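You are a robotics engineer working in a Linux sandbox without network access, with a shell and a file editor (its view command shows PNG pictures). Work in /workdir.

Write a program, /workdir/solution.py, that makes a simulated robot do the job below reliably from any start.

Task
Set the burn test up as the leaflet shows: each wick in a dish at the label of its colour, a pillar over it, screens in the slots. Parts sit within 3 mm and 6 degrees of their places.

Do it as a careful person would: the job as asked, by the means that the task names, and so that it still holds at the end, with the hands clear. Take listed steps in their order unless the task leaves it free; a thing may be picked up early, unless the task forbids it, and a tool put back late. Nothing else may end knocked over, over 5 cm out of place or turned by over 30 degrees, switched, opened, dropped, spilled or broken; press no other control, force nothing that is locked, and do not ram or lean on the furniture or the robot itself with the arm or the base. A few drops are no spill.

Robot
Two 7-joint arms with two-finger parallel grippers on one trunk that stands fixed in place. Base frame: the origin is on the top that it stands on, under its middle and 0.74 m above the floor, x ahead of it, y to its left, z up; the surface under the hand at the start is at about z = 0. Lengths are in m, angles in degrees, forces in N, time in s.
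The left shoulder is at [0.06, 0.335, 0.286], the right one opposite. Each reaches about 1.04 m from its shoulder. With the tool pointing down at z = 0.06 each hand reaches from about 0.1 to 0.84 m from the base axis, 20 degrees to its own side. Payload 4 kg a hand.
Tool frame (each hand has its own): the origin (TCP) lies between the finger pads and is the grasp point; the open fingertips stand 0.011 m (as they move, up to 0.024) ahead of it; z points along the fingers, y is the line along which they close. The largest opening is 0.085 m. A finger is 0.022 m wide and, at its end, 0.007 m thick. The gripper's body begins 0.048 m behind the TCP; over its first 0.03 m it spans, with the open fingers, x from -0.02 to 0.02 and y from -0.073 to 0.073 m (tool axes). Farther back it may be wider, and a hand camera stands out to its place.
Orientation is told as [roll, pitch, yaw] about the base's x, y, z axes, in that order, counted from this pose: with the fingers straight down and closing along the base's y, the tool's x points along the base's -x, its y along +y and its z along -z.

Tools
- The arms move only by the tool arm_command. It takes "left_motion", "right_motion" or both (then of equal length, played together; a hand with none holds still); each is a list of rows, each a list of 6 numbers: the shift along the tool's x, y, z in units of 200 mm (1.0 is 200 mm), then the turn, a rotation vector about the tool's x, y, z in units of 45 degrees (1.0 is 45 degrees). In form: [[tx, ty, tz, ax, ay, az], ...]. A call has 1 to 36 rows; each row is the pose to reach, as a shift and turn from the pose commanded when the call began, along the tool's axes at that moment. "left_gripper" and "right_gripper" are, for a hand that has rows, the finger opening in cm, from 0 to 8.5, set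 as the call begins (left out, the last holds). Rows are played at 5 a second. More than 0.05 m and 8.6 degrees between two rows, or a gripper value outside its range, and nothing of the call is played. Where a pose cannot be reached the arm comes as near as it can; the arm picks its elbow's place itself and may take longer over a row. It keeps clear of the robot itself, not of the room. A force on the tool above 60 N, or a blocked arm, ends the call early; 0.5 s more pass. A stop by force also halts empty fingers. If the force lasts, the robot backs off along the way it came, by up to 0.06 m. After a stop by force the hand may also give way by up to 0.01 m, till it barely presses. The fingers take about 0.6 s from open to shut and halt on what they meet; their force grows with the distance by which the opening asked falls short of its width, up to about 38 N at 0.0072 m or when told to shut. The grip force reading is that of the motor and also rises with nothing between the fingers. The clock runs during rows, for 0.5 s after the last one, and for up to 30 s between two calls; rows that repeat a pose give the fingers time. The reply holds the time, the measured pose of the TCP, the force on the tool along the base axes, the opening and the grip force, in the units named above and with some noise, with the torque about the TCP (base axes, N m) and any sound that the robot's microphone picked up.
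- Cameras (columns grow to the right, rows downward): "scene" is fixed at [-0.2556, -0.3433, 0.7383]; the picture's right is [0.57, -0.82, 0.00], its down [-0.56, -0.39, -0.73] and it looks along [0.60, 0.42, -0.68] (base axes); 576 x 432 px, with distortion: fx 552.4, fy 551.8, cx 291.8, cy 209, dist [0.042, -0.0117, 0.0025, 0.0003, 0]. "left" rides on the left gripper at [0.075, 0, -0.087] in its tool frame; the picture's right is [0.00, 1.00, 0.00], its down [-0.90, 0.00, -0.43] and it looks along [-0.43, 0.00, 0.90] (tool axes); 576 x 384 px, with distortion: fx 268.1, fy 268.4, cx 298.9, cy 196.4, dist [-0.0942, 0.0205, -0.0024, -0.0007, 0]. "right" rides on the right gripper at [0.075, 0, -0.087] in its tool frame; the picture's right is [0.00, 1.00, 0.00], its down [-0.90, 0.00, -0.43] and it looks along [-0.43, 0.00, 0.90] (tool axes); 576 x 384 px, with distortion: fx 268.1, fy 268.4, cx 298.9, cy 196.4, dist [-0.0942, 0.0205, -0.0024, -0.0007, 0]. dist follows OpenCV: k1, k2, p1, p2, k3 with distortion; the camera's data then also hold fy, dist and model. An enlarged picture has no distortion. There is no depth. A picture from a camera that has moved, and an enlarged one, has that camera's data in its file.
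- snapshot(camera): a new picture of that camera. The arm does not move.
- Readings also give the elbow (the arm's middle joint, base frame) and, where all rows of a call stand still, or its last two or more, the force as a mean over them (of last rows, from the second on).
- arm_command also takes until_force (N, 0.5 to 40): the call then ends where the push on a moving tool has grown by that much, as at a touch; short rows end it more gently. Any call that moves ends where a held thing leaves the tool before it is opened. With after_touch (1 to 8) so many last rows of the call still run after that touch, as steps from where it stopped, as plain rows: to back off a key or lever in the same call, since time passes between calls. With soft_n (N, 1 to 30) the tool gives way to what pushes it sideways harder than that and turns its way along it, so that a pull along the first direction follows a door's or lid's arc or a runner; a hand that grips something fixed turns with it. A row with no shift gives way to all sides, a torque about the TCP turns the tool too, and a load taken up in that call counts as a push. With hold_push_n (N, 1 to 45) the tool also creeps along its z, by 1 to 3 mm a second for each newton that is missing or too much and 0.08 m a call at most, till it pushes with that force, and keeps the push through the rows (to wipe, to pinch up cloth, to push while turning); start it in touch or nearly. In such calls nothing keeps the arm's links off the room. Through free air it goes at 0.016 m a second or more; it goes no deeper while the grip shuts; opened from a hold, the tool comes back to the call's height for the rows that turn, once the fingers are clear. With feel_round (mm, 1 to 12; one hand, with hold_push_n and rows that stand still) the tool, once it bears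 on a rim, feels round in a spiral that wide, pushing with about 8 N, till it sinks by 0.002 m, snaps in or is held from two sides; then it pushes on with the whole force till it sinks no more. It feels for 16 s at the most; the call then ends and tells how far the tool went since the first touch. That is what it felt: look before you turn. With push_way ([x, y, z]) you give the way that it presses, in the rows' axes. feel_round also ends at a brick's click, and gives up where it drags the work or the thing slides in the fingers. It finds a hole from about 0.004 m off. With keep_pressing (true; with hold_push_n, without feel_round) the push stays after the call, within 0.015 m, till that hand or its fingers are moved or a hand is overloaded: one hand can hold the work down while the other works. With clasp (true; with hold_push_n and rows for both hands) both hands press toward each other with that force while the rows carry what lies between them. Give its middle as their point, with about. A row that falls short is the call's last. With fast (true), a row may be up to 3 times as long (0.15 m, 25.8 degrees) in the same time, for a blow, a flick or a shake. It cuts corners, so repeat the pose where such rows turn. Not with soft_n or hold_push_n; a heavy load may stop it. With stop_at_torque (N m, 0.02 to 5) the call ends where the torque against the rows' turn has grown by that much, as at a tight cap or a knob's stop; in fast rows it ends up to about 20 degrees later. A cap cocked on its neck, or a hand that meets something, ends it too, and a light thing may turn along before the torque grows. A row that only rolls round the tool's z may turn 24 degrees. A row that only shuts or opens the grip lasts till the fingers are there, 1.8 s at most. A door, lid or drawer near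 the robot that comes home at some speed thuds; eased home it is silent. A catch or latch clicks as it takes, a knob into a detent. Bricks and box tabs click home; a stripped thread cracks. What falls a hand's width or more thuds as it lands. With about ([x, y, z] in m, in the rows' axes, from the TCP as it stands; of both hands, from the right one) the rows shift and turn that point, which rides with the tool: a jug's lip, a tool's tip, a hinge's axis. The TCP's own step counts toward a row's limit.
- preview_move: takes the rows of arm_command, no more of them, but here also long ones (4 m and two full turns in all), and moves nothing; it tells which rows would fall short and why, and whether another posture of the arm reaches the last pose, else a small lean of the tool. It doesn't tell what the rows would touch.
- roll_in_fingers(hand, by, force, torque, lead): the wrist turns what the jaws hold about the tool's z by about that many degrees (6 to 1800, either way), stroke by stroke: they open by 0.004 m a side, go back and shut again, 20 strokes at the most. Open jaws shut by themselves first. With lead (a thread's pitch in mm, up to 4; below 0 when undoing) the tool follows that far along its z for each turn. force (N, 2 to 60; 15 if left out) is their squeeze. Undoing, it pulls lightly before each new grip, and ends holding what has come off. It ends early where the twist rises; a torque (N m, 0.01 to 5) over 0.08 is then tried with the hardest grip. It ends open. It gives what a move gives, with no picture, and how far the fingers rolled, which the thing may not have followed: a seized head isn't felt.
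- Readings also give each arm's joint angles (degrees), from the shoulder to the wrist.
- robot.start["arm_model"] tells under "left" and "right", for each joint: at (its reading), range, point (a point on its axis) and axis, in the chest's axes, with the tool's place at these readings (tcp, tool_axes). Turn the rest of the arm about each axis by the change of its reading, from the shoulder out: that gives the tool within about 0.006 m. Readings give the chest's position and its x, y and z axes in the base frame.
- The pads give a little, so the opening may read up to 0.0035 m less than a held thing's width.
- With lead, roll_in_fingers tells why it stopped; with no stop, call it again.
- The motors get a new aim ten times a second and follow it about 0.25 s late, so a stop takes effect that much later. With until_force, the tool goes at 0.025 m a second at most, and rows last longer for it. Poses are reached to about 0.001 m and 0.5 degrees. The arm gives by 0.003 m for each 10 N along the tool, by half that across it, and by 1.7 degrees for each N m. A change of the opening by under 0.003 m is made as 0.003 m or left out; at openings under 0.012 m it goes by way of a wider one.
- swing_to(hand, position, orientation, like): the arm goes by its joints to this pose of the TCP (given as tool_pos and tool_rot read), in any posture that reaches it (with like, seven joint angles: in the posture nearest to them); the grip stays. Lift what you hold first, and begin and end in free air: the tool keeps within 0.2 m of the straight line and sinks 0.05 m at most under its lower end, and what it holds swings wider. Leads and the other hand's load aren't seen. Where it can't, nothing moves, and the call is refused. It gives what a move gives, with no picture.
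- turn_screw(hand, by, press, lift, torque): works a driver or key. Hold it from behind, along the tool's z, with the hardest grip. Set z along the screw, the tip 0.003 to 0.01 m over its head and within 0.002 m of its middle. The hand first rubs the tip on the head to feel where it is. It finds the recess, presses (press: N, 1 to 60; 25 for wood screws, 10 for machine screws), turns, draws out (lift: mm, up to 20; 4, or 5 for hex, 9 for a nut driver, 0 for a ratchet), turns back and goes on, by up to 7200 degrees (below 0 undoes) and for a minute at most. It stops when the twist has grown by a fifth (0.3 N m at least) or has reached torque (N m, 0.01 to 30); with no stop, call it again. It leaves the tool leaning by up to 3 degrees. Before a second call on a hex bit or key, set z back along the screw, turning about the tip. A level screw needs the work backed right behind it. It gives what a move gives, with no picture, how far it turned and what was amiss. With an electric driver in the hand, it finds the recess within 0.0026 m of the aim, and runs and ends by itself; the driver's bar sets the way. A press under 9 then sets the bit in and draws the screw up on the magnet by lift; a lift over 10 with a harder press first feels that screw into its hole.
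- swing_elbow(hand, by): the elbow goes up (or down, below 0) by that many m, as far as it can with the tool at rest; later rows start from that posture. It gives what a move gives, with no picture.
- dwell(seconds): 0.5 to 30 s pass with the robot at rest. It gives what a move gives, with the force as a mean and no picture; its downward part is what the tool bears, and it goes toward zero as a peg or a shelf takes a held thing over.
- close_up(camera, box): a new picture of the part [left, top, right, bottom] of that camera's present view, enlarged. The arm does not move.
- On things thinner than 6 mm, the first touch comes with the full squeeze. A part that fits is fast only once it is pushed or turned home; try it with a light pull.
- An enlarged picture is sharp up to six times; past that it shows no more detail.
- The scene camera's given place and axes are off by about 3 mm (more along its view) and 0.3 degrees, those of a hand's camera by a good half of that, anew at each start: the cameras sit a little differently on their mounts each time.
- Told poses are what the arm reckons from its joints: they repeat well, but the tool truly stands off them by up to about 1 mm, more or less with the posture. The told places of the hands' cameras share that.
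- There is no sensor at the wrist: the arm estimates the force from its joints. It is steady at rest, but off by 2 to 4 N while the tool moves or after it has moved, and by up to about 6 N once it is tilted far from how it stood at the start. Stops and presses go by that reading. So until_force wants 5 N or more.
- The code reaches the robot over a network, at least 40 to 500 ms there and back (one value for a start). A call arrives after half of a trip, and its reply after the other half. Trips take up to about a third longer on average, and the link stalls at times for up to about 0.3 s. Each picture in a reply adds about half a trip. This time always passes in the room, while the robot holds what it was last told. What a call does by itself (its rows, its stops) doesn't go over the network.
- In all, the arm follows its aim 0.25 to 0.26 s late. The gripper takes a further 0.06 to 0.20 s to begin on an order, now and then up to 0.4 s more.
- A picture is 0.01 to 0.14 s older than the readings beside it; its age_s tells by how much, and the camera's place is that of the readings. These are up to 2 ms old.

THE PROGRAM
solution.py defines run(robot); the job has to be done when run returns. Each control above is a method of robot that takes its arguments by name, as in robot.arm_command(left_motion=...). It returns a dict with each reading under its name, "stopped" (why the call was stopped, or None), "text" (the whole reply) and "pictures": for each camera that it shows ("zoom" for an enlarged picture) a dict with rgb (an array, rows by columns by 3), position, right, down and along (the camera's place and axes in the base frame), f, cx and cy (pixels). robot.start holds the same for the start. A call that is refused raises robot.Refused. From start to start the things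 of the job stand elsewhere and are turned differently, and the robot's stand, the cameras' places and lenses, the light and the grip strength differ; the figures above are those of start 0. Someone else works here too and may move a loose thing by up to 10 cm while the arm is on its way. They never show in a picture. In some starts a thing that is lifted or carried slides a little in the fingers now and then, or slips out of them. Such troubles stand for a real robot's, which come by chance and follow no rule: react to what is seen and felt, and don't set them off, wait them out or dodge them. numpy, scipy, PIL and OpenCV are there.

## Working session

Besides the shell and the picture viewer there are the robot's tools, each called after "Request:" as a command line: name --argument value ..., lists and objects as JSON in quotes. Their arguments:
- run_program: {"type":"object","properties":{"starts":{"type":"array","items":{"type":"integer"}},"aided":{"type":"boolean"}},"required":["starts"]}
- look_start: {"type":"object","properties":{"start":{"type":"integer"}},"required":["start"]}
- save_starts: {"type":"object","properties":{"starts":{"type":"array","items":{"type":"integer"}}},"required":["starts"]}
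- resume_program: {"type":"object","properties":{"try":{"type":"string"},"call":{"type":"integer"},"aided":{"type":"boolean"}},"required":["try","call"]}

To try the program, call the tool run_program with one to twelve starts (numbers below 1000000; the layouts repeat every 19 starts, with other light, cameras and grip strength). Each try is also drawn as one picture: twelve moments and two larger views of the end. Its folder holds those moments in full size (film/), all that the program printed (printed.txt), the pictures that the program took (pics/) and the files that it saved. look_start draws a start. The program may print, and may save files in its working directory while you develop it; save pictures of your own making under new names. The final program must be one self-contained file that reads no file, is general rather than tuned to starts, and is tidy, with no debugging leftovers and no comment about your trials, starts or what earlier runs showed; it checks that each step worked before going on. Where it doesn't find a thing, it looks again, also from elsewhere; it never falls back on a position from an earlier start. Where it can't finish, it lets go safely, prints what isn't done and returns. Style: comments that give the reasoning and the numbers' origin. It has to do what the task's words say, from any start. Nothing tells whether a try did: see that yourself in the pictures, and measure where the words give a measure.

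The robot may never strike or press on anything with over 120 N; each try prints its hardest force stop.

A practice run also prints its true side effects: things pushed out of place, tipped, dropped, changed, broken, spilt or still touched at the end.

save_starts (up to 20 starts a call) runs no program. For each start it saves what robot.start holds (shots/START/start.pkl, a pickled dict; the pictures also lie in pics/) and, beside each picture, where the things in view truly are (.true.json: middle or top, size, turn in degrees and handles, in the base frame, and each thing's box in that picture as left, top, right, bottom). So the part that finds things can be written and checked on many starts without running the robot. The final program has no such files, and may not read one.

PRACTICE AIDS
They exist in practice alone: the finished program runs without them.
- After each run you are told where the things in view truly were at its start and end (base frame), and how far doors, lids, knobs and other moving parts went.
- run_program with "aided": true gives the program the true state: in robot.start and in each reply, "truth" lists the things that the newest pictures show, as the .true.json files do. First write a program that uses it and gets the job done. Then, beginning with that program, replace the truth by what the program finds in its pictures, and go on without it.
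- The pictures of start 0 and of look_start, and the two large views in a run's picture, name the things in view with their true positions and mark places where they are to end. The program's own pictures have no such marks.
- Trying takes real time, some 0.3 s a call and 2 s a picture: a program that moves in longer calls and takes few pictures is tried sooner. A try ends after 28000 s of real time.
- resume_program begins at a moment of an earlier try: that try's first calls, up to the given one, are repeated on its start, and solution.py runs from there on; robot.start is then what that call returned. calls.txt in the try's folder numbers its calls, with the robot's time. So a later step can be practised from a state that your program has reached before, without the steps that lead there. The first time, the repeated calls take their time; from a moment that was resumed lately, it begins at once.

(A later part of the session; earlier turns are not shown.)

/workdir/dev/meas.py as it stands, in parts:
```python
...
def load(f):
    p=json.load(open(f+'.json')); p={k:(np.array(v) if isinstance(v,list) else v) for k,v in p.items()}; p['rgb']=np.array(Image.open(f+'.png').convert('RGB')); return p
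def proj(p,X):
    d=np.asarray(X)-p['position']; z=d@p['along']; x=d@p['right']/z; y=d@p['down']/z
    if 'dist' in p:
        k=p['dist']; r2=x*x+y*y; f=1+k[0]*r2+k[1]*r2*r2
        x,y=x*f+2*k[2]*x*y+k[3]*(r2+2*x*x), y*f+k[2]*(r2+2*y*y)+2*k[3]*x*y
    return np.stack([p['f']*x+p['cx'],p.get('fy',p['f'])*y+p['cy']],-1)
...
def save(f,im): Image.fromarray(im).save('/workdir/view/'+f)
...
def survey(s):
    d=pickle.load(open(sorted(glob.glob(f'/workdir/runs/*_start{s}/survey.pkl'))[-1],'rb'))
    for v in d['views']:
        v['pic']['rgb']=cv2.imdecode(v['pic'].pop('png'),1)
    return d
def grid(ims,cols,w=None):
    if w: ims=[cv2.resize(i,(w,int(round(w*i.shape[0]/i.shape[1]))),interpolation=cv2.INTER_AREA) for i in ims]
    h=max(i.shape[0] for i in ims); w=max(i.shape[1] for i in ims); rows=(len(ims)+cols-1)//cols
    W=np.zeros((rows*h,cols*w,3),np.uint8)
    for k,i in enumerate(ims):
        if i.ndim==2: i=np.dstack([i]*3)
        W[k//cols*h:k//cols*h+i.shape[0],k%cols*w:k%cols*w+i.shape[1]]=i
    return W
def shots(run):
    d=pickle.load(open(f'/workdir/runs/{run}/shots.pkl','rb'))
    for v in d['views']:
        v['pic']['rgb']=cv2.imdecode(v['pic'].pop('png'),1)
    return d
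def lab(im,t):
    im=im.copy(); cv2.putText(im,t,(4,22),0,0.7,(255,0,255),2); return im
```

```bash
cd /workdir && grep -E "shot.*(dish|wick|pil|open|left)|RES|stopped" runs/011_start5/log.txt | grep -v "scr above" | sed -e 's/stopped in row/STOP/' -e 's/(left hand.*//' -e 's/(right hand.*//' | cut -c1-200 | awk '!/^move right .*100\.\]/'; grep -A0 -E "^move" runs/011_start5/log.txt | sed -n '25,37p' | cut -c1-170
```

```text
  shot 0 dish hover [('p dish', [0.367, 0.302, 0.019], 0, 74.0)]
  shot 1 dish above [('p dish', [0.41, 0.182, 0.039], 0, 74.0)]
move left [0.4089 0.1815 0.04  ] [  0.   0. 180.] -> [0.4088, 0.1814, 0.0534] [-0.2, 0.2, -180.0] F [-1.9, 1.7, -2.9] gap 0.054 20.5 T [-0.26, -0.31, -0.09] STOP 7 
  shot 2 dish down [('p dish', [0.409, 0.182, 0.032], 7, 74.0)]
  shot 3 dish open [('p dish', [0.409, 0.181, 0.025], 0, 74.0)]
  shot 4 dish left [('p dish', [0.409, 0.181, 0.025], 0, 74.0)]
  shot 5 dish hover [('p dish', [0.449, 0.301, 0.019], 0, -177.0)]
  shot 6 dish above [('p dish', [0.312, 0.164, 0.039], 1, -177.0)]
move left [0.3104 0.1641 0.04  ] [  0.   0. 180.] -> [0.31, 0.1644, 0.0532] [-0.2, 0.0, 179.6] F [-0.5, 2.0, -1.4] gap 0.054 20.9 T [-0.25, -0.03, 0.01] STOP 6 
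  shot 7 dish down [('p dish', [0.311, 0.165, 0.032], 4, -177.0)]
  shot 8 dish open [('p dish', [0.31, 0.164, 0.025], 0, -179.0)]
  shot 9 dish left [('p dish', [0.31, 0.164, 0.025], 0, -179.0)]
  shot 10 wick hover [('t wick', [0.4, 0.41, 0.043], 0, -35.0)]
  shot 11 wick pre [('t wick', [0.4, 0.41, 0.043], 0, -35.0)]
  shot 12 wick grip [('t wick', [0.4, 0.41, 0.043], 0, -34.0)]
  shot 13 wick high [('p dish', [0.409, 0.181, 0.025], 0, 74.0), ('t wick', [0.41, 0.181, 0.152], 0, -34.0)]
  shot 14 wick above [('p dish', [0.409, 0.181, 0.025], 0, 74.0), ('t wick', [0.409, 0.182, 0.064], 0, -33.0)]
  shot 15 wick above z [('p dish', [0.409, 0.181, 0.025], 0, 74.0), ('t wick', [0.409, 0.182, 0.064], 0, -33.0)]
move left [0.4089 0.1815 0.088 ] [  0.   0. 180.] -> [0.4087, 0.1814, 0.0911] [0.0, -0.1, -180.0] F [-1.9, 1.7, -1.0] gap 0.0023 16.3 T [-0.35, -0.21, -0.07] STOP 14 
  shot 16 wick down [('p dish', [0.409, 0.181, 0.025], 0, 74.0), ('t wick', [0.409, 0.182, 0.053], 0, -33.0)]
  shot 17 wick open [('p dish', [0.409, 0.181, 0.025], 0, 74.0), ('t wick', [0.409, 0.182, 0.053], 0, -33.0)]
  shot 18 wick left [('p dish', [0.409, 0.181, 0.025], 0, 74.0), ('t wick', [0.409, 0.182, 0.053], 0, -33.0)]
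  shot 19 wick hover [('t wick', [0.463, 0.386, 0.043], 0, 16.0)]
  shot 20 wick pre [('t wick', [0.463, 0.386, 0.043], 0, 16.0)]
  shot 21 wick grip [('t wick', [0.463, 0.387, 0.043], 0, 21.0)]
  shot 22 wick high [('p dish', [0.31, 0.164, 0.025], 0, -179.0), ('t wick', [0.314, 0.164, 0.152], 0, 21.0)]
  shot 23 wick above [('p dish', [0.31, 0.164, 0.025], 0, -179.0), ('t wick', [0.312, 0.164, 0.064], 0, 20.0)]
  shot 24 wick above z [('p dish', [0.31, 0.164, 0.025], 0, -179.0), ('t wick', [0.312, 0.164, 0.064], 0, 20.0)]
move left [0.3124 0.1641 0.088 ] [  0.   0. 180.] -> [0.3131, 0.1634, 0.0937] [0.0, 0.0, 179.9] F [-0.3, 0.9, -0.1] gap 0.0023 16.2 T [-0.07, 0.06, -0.01] STOP 12 
  shot 25 wick down [('p dish', [0.31, 0.164, 0.025], 0, -179.0), ('t wick', [0.313, 0.163, 0.056], 0, 21.0)]
  shot 26 wick open [('p dish', [0.31, 0.164, 0.025], 0, -179.0), ('t wick', [0.308, 0.164, 0.054], 6, 21.0)]
  shot 27 wick left [('p dish', [0.31, 0.164, 0.025], 0, -179.0), ('t wick', [0.308, 0.164, 0.054], 6, 21.0)]
  shot 28 pil hover [('pillar', [0.24, -0.127, 0.035], 0, -89.0)]
  shot 29 pil high [('pillar', [0.408, 0.182, 0.173], 0, -89.0), ('p dish', [0.409, 0.181, 0.025], 0, 74.0), ('t wick', [0.409, 0.182, 0.053], 0, -33.0)]
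  shot 30 pil above [('pillar', [0.409, 0.181, 0.122], 0, -89.0), ('p dish', [0.409, 0.181, 0.025], 0, 74.0), ('t wick', [0.409, 0.182, 0.053], 0, -33.0)]
  shot 31 pil half [('pillar', [0.409, 0.181, 0.094], 0, -88.0), ('p dish', [0.409, 0.181, 0.025], 0, 74.0), ('t wick', [0.409, 0.182, 0.053], 0, -33.0)]
move right [0.4089 0.1815 0.068 ] [  0.   0. 180.] -> [0.4087, 0.1819, 0.0739] [0.3, 0.1, -179.9] F [0.0, 0.1, 2.6] gap 0.038 20.4 T [-0.17, 0.02, 0.0] STOP 13 
  shot 32 pil down [('pillar', [0.409, 0.181, 0.048], 0, -88.0), ('p dish', [0.409, 0.181, 0.025], 0, 74.0), ('t wick', [0.409, 0.182, 0.053], 0, -33.0)]
  shot 33 pil open [('pillar', [0.409, 0.181, 0.048], 0, -88.0), ('p dish', [0.409, 0.181, 0.025], 0, 74.0), ('t wick', [0.409, 0.182, 0.053], 0, -33.0)]
  shot 34 pil left [('pillar', [0.409, 0.181, 0.048], 0, -88.0), ('p dish', [0.409, 0.181, 0.025], 0, 74.0), ('t wick', [0.409, 0.182, 0.053], 0, -33.0)]
  shot 35 pil hover [('pillar', [0.275, -0.229, 0.035], 0, -56.0)]
  shot 36 pil high [('pillar', [0.311, 0.165, 0.174], 0, -57.0), ('p dish', [0.31, 0.164, 0.025], 0, -179.0), ('t wick', [0.308, 0.164, 0.054], 6, 21.0)]
  shot 37 pil above [('pillar', [0.31, 0.166, 0.122], 0, -56.0), ('p dish', [0.31, 0.164, 0.025], 0, -179.0), ('t wick', [0.308, 0.164, 0.054], 6, 21.0)]
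  shot 38 pil half [('pillar', [0.309, 0.166, 0.094], 0, -56.0), ('p dish', [0.31, 0.164, 0.025], 0, -179.0), ('t wick', [0.31, 0.165, 0.053], 2, 20.0)]
move right [0.3104 0.1661 0.068 ] [  0.   0. 180.] -> [0.3109, 0.1655, 0.0734] [-0.1, 0.0, 179.8] F [-0.3, 0.3, 0.8] gap 0.0373 20.6 T [-0.16, 0.05, 0.12] STOP 14 
  shot 39 pil down [('pillar', [0.311, 0.165, 0.048], 0, -57.0), ('p dish', [0.31, 0.164, 0.025], 0, -179.0), ('t wick', [0.31, 0.165, 0.053], 0, 20.0)]
  shot 40 pil open [('pillar', [0.311, 0.165, 0.048], 0, -57.0), ('p dish', [0.31, 0.164, 0.025], 0, -179.0), ('t wick', [0.31, 0.165, 0.053], 0, 20.0)]
  shot 41 pil left [('pillar', [0.311, 0.165, 0.048], 0, -57.0), ('p dish', [0.31, 0.164, 0.025], 0, -179.0), ('t wick', [0.31, 0.165, 0.053], 0, 20.0)]
   RES 0 0 0 -0.3 -0.3 0.1115 [1.3, 0.9, -0.2]
   RES 0 1 0 -0.0 0.2 0.1119 [-1.0, -0.3, 0.5]
   RES 0 2 0 -0.7 1.9 0.112 [-1.2, 3.3, 1.2]
   RES 0 3 0 -0.1 2.7 0.1119 [1.7, 0.4, 1.1]
   RES 0 -1 0 0.0 -0.8 0.1219 [-0.2, 0.1, -0.5]
   RES 0 -2 0 0.1 -2.0 0.1219 [0.0, 0.3, 1.3]
   RES 0 -3 0 -0.0 -3.3 0.1237 [0.5, 1.0, -0.2]
   RES 1 0 0 1.1 0.3 0.1113 [3.2, -0.7, -1.1]
   RES 2 0 0 2.0 -1.1 0.1231 [-0.1, 1.3, -0.5]
   RES 3 0 0 2.7 -0.1 0.1229 [1.2, -1.6, 0.6]
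   RES -1 0 0 -1.2 -0.0 0.1228 [1.9, -1.4, 0.4]
   RES -2 0 0 -2.3 -0.5 0.1229 [0.2, -0.6, 0.1]
   RES -3 0 0 -3.6 0.3 0.1229 [-0.2, 0.4, 0.5]
move right [0.2605 0.1594 0.112 ] [  0.   0. 102.] -> [0.2612, 0.16, 0.1229] [0.1, 0.0, 101.8] F [1.8, -0.4, 1.8] gap 0.0029 17.7 T [-0.14, 0.42, 0.15] STOP 6 
   RES 0 0 2 -0.8 -0.5 0.1229 [1.8, -0.4, 1.8]
move right [0.2605 0.1594 0.112 ] [ 0.  0. 98.] -> [0.2614, 0.1599, 0.1228] [0.1, 0.0, 98.1] F [2.0, 0.6, 1.0] gap 0.0029 17.2 T [-0.18, 0.43, 0.17] STOP 6 
   RES 0 0 -2 -1.0 -0.3 0.1228 [2.0, 0.6, 1.0]
  shot 60 scr open [('screen', [0.263, 0.16, 0.056], 4, -80.0)]
  shot 61 scr left [('screen', [0.263, 0.16, 0.056], 4, -80.0)]
move left [0.3104 0.1641 0.06  ] [  0.   0. 180.] -> [0.3103, 0.1641, 0.0598] [-0.4, 0.2, -179.9] F [-2.3, 0.0, -1.4] gap 0.054 20.4 T [-0.01, -0.37, 0.01]  t 53.1
--
move left [0.3104 0.1641 0.04  ] [  0.   0. 180.] -> [0.31, 0.1644, 0.0532] [-0.2, 0.0, 179.6] F [-0.5, 2.0, -1.4] gap 0.054 20.9 T [-0.25, -0.03, 0.01] stopped in row 6 
--
move left [0.31   0.1644 0.0532] [  0.   0. 180.] -> [0.3106, 0.1637, 0.0533] [0.2, 0.4, -179.8] F [-1.9, 1.0, -1.7] gap 0.0648 0.1 T [-0.06, -0.47, 0.01]  t 58.5
--
move left [0.3104 0.1641 0.15  ] [  0.   0. 180.] -> [0.3106, 0.1646, 0.151] [0.2, -0.1, -179.8] F [-1.2, 0.3, -2.0] gap 0.0648 0.0 T [0.04, -0.28, -0.02]  t 60.6
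--
move left [0.3104 0.1641 0.2   ] [  0.   0. 180.] -> [0.3109, 0.1633, 0.1992] [0.1, -0.3, 179.6] F [-1.0, 1.5, -3.0] gap 0.0196 0.0 T [-0.24, -0.19, 0.09]  t 62.7
move left [0.4  0.41 0.2 ] [  0.   0. 180.] -> [0.3995, 0.409, 0.2013] [-0.3, 0.2, -180.0] F [0.5, 2.6, -1.4] gap 0.0196 0.1 T [-0.43, 0.06, 0.01]  t 65.8
move left [0.4  0.41 0.12] [  0.   0. 180.] -> [0.3998, 0.4118, 0.1206] [0.0, 0.0, -180.0] F [0.1, 0.2, -2.1] gap 0.0196 0.1 T [0.06, 0.02, 0.05]  t 68.4
--
move left [0.4   0.41  0.081] [  0.   0. 180.] -> [0.4001, 0.4099, 0.0808] [0.0, -0.1, -180.0] F [-1.1, 1.0, -1.6] gap 0.0196 0.0 T [-0.15, -0.14, -0.09]  t 70.5
```

```bash
cd /workdir && cat > /tmp/a.py <<'E'
exec(open('dev/meas.py').read())
d=shots('011_start5'); V=d['views']
sel=[12,13,14,15,16,17,22,24,25,29,30,31,32,34,43,44,45,46,48,51]
save('a.png',grid([lab(V[i]['pic']['rgb'],f"{i} {V[i]['tag']}") for i in sel],4,432))
E
python3 /tmp/a.py
```

```text
(no output)
```

View /workdir/view/a.png

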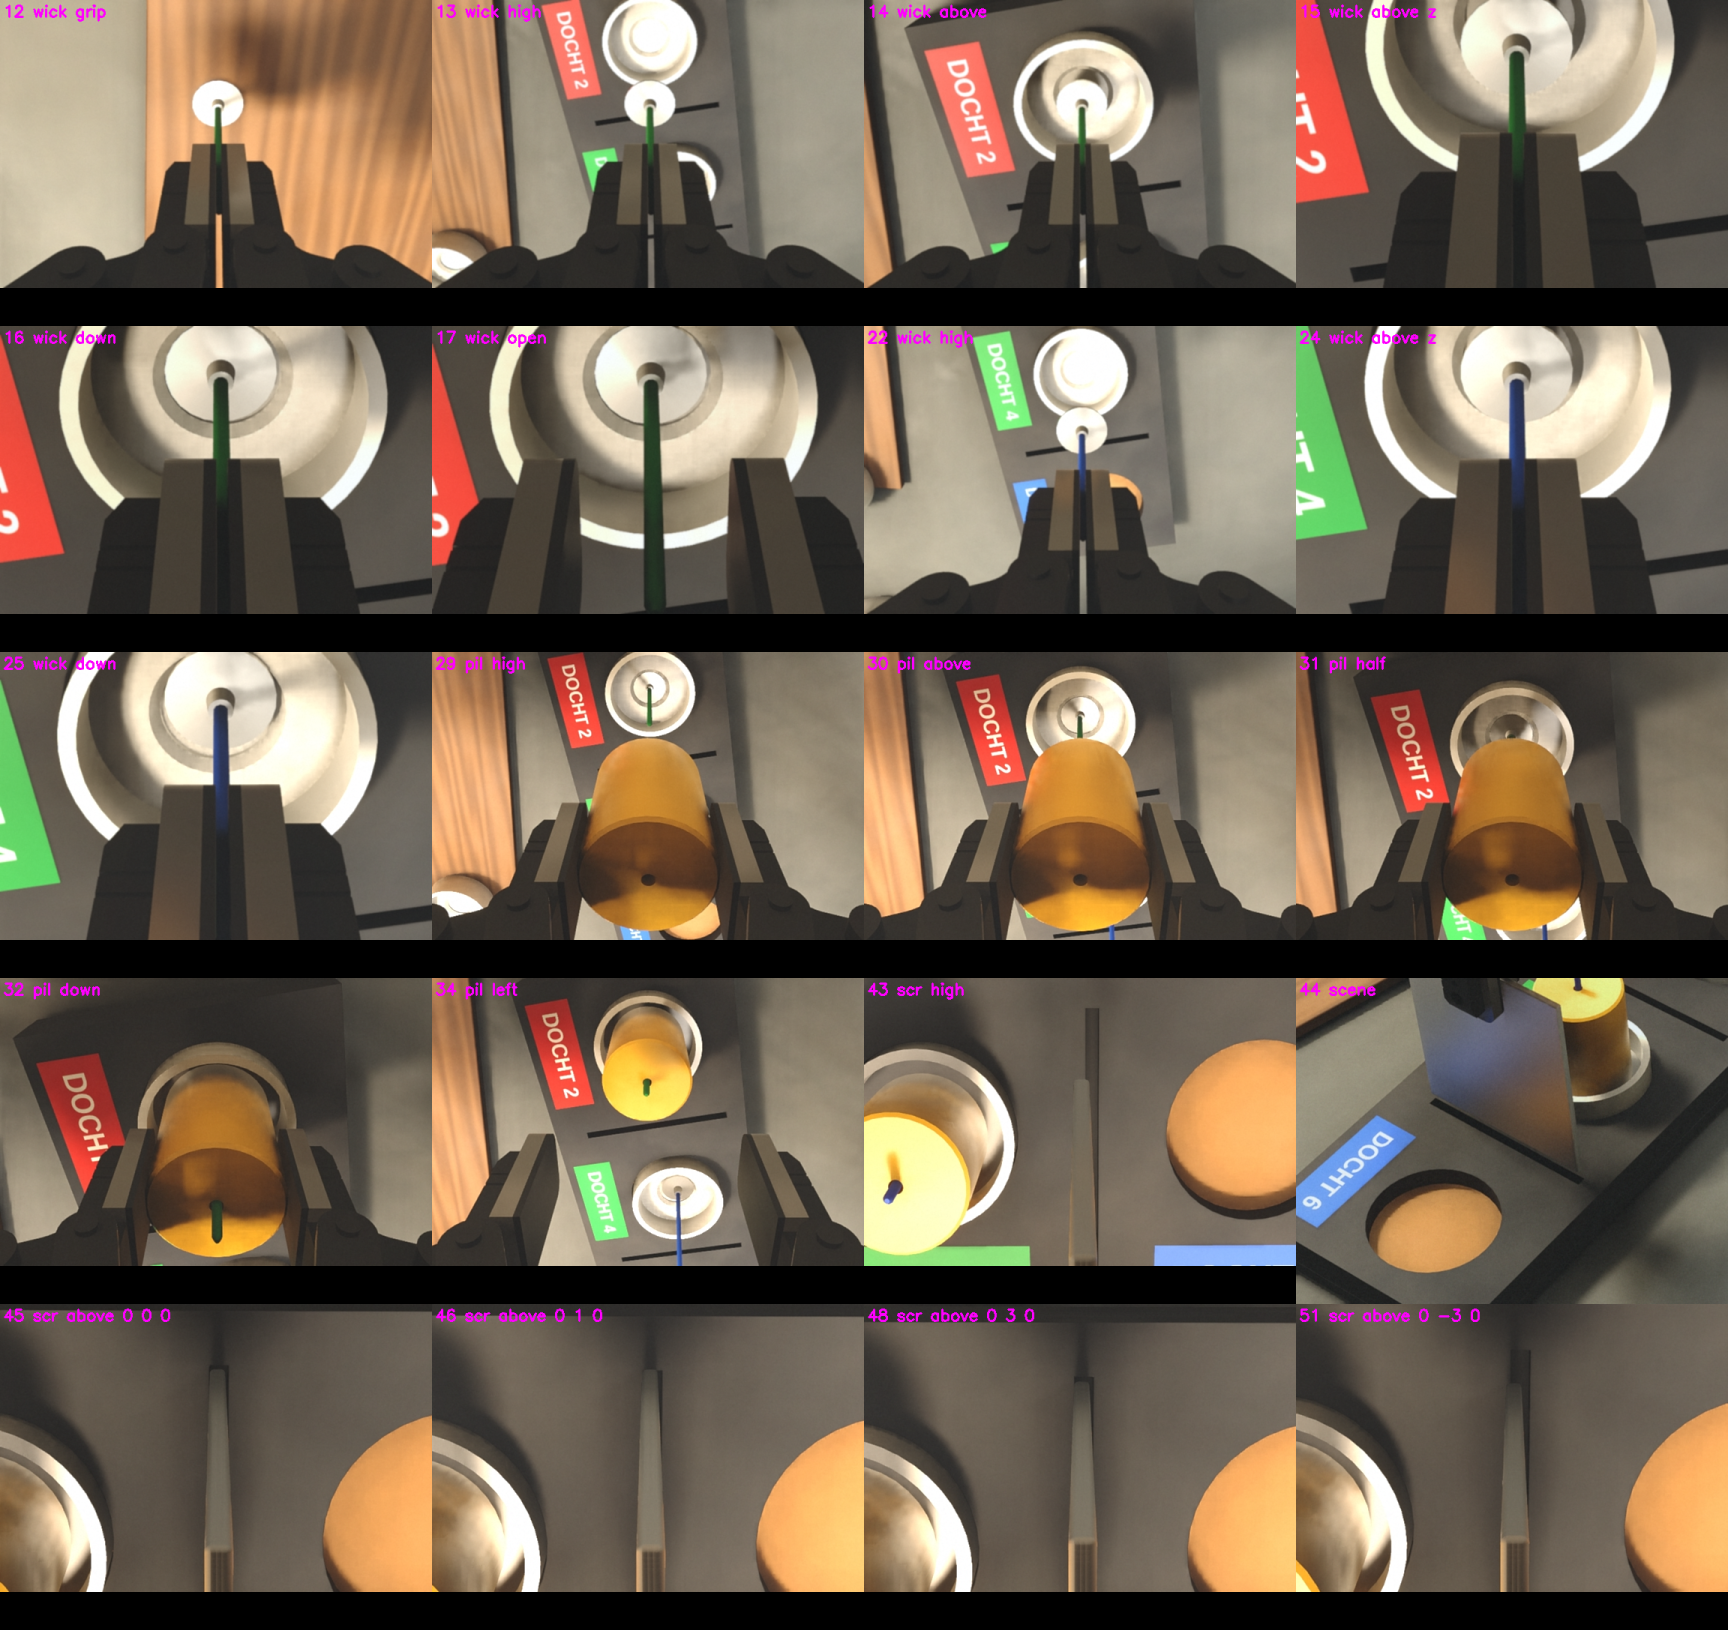

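```bash
cd /workdir
cat > /tmp/a.py <<'E'
exec(open('dev/meas.py').read())
def ortho(p,z,res=0.0025):
    xs=np.arange(0.75,0.0,-res); ys=np.arange(0.8,-0.5,-res)
    X=np.stack(np.broadcast_arrays(xs[:,None],ys[None,:],z),-1)
    uv=proj(p,X).astype(np.float32)
    ok=(uv[...,0]>0)&(uv[...,0]<575)&(uv[...,1]>0)&(uv[...,1]<355)
    return cv2.remap(p['rgb'],uv[...,0],uv[...,1],cv2.INTER_LINEAR),ok
out=[]
for s in (1,3,4,6,10,12,13,15,18):
    d=survey(s); A=[]
    for v in d['views']:
        if v['tag']!='wide': continue
        im,ok=ortho(v['pic'],0.005); im=im.astype(np.float32); im[~ok]=np.nan; A.append(im)
    out.append(lab(np.nan_to_num(np.nanmedian(A,0)).astype(np.uint8),str(s)))
save('a.png',grid(out,3))
E
python3 /tmp/a.py 2>/dev/null
```

```text
(no output)
```

View /workdir/view/a.png

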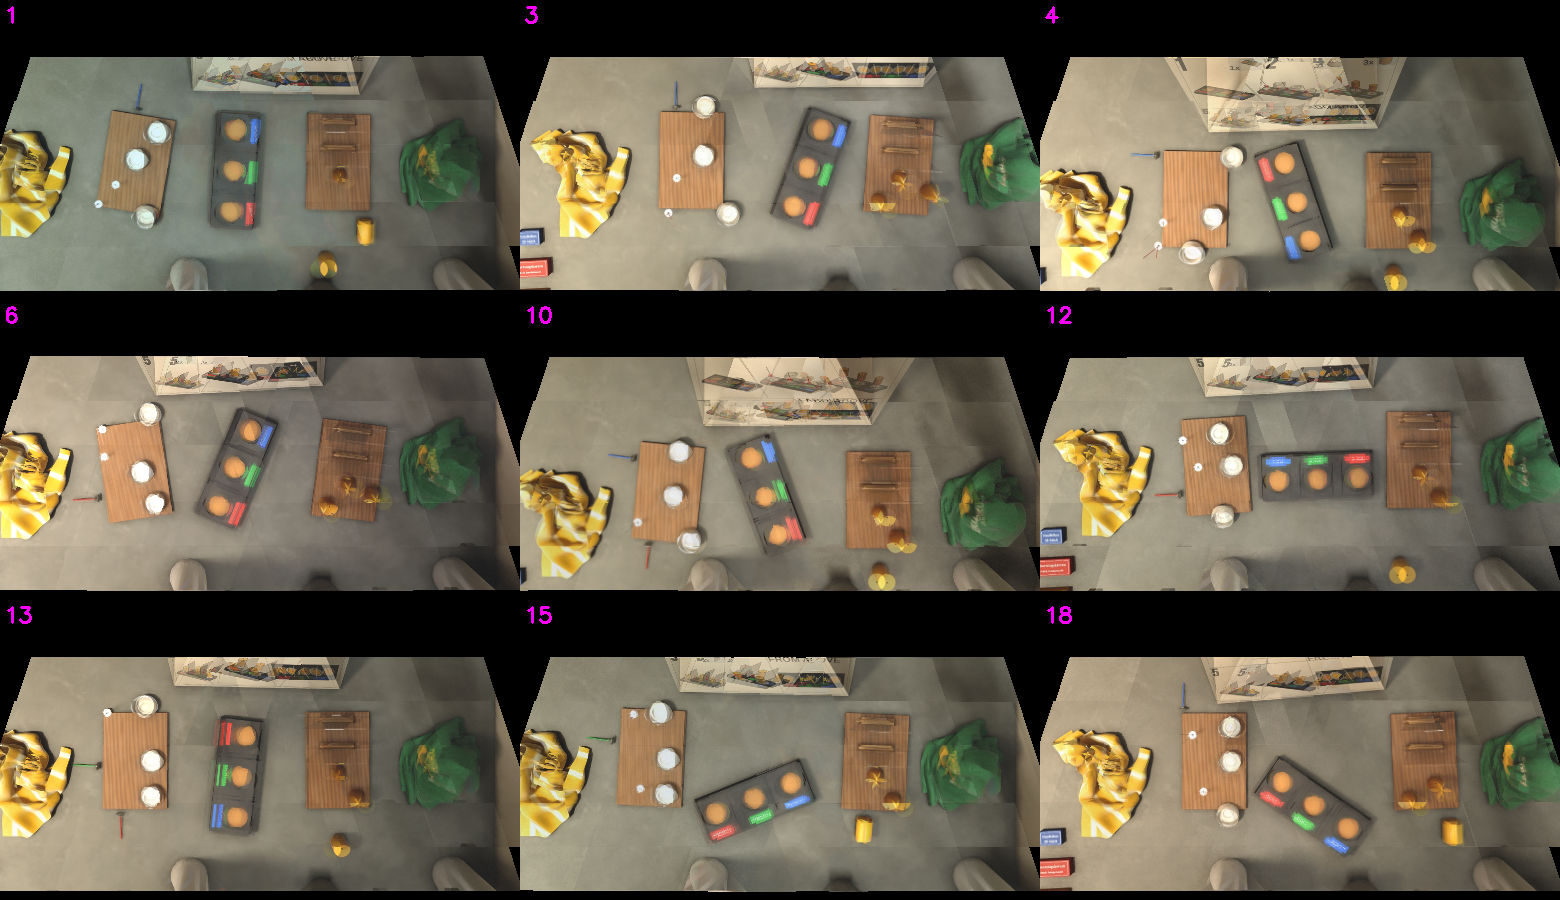

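```bash
cd /workdir && cat > /tmp/a.py <<'E'
exec(open('dev/meas.py').read())
d=shots('011_start5'); V=d['views']; e=shots('010_start5')['views']
a=[V[0]['pic']['rgb'][40:300,130:450],V[3]['pic']['rgb'][90:350,130:450],V[4]['pic']['rgb'][0:200,165:411],V[17]['pic']['rgb'][0:384,60:532],V[12]['pic']['rgb'][80:210,210:370],V[30]['pic']['rgb'][80:380,110:480]]
save('a.png',grid([cv2.resize(i,(640,520),interpolation=cv2.INTER_CUBIC) for i in a],3))
p=V[0]['pic']; print({k:v for k,v in p.items() if k!='rgb'})
r=pickle.load(open('shots/0/start.pkl','rb')); print({k:v for k,v in r['pictures']['left'].items() if k!='rgb'}); print(r['arm_model']['left']); print(r['arm_model']['right']); print(r.keys())
E
python3 /tmp/a.py
```

```text
{'position': array([0.4427, 0.3017, 0.1576]), 'right': array([-0.0016, -1.    , -0.0037]), 'down': array([-0.9037, -0.0001,  0.4281]), 'along': array([-0.4282,  0.004 , -0.9037]), 'f': 575.9, 'cx': 287.3, 'cy': 146.7, 'age_s': 0.039}
{'position': array([0.3528, 0.1692, 0.3926]), 'right': array([-0.0003,  1.    ,  0.0002]), 'down': array([0.902 , 0.0003, 0.4317]), 'along': array([ 0.4317,  0.0004, -0.902 ]), 'f': 268.1, 'cx': 298.9, 'cy': 196.4, 'fy': 268.4, 'dist': array([-0.0942,  0.0205, -0.0024, -0.0007,  0.    ]), 'model': 'radial', 'age_s': 0.091}
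{'at': [-2.36, 16.55, -34.33, 90.53, 9.55, 75.85, 146.78], 'range': [[-175.0, 175.0], [-126.0, 126.0], [-175.0, 175.0], [2.0, 145.0], [-175.0, 175.0], [-117.0, 117.0], [-175.0, 175.0]], 'point': [[0.06, 0.33, -0.1283], [0.0598, 0.3354, 0.0], [0.1194, 0.3442, 0.2017], [0.176, 0.3413, 0.4044], [0.3419, 0.2252, 0.3545], [0.4278, 0.1688, 0.3287], [0.4278, 0.1687, 0.1612]], 'axis': [[0.0, 0.0, -1.0], [-0.0412, 0.9992, 0.0], [0.2846, 0.0117, 0.9586], [0.5061, 0.8474, -0.1606], [0.8115, -0.5309, -0.2441], [0.5476, 0.8368, 0.0002], [0.0004, 0.0, -1.0]], 'slides': [False, False, False, False, False, False, False], 'tcp': [0.4278, 0.1687, 0.0192], 'tool_axes': [[-1.0, -0.0003, -0.0004], [-0.0003, 1.0, 0.0], [0.0004, 0.0, -1.0]]}
{'at': [-29.03, 22.11, -71.34, 87.04, 20.97, 85.8, 137.49], 'range': [[-175.0, 175.0], [-126.0, 126.0], [-175.0, 175.0], [2.0, 145.0], [-175.0, 175.0], [-117.0, 117.0], [-175.0, 175.0]], 'point': [[0.06, -0.33, -0.1283], [0.0574, -0.3347, 0.0], [0.1235, -0.3787, 0.1949], [0.1889, -0.4126, 0.3921], [0.3381, -0.2676, 0.3793], [0.4159, -0.196, 0.3717], [0.4159, -0.1958, 0.2042]], 'axis': [[0.0, 0.0, 1.0], [0.4852, 0.8744, 0.0], [-0.3291, 0.1826, -0.9265], [-0.6123, 0.7056, 0.3566], [-0.7349, -0.6743, 0.0723], [-0.6761, 0.7368, -0.0003], [-0.0008, -0.0003, 1.0]], 'slides': [False, False, False, False, False, False, False], 'tcp': [0.416, -0.1958, 0.0622], 'tool_axes': [[-1.0, -0.0006, -0.0008], [-0.0006, 1.0, 0.0003], [0.0008, 0.0003, -1.0]]}
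dict_keys(['stopped', 'text', 'clock', 'left_tool_pos', 'left_tool_rot', 'left_contact_force', 'left_torque', 'left_finger_gap', 'left_grip_force', 'left_joint angles', 'left_elbow', 'right_tool_pos', 'right_tool_rot', 'right_contact_force', 'right_torque', 'right_finger_gap', 'right_grip_force', 'right_joint angles', 'right_elbow', 'chest position', 'chest axes', 'pictures', 'arm_model'])
```

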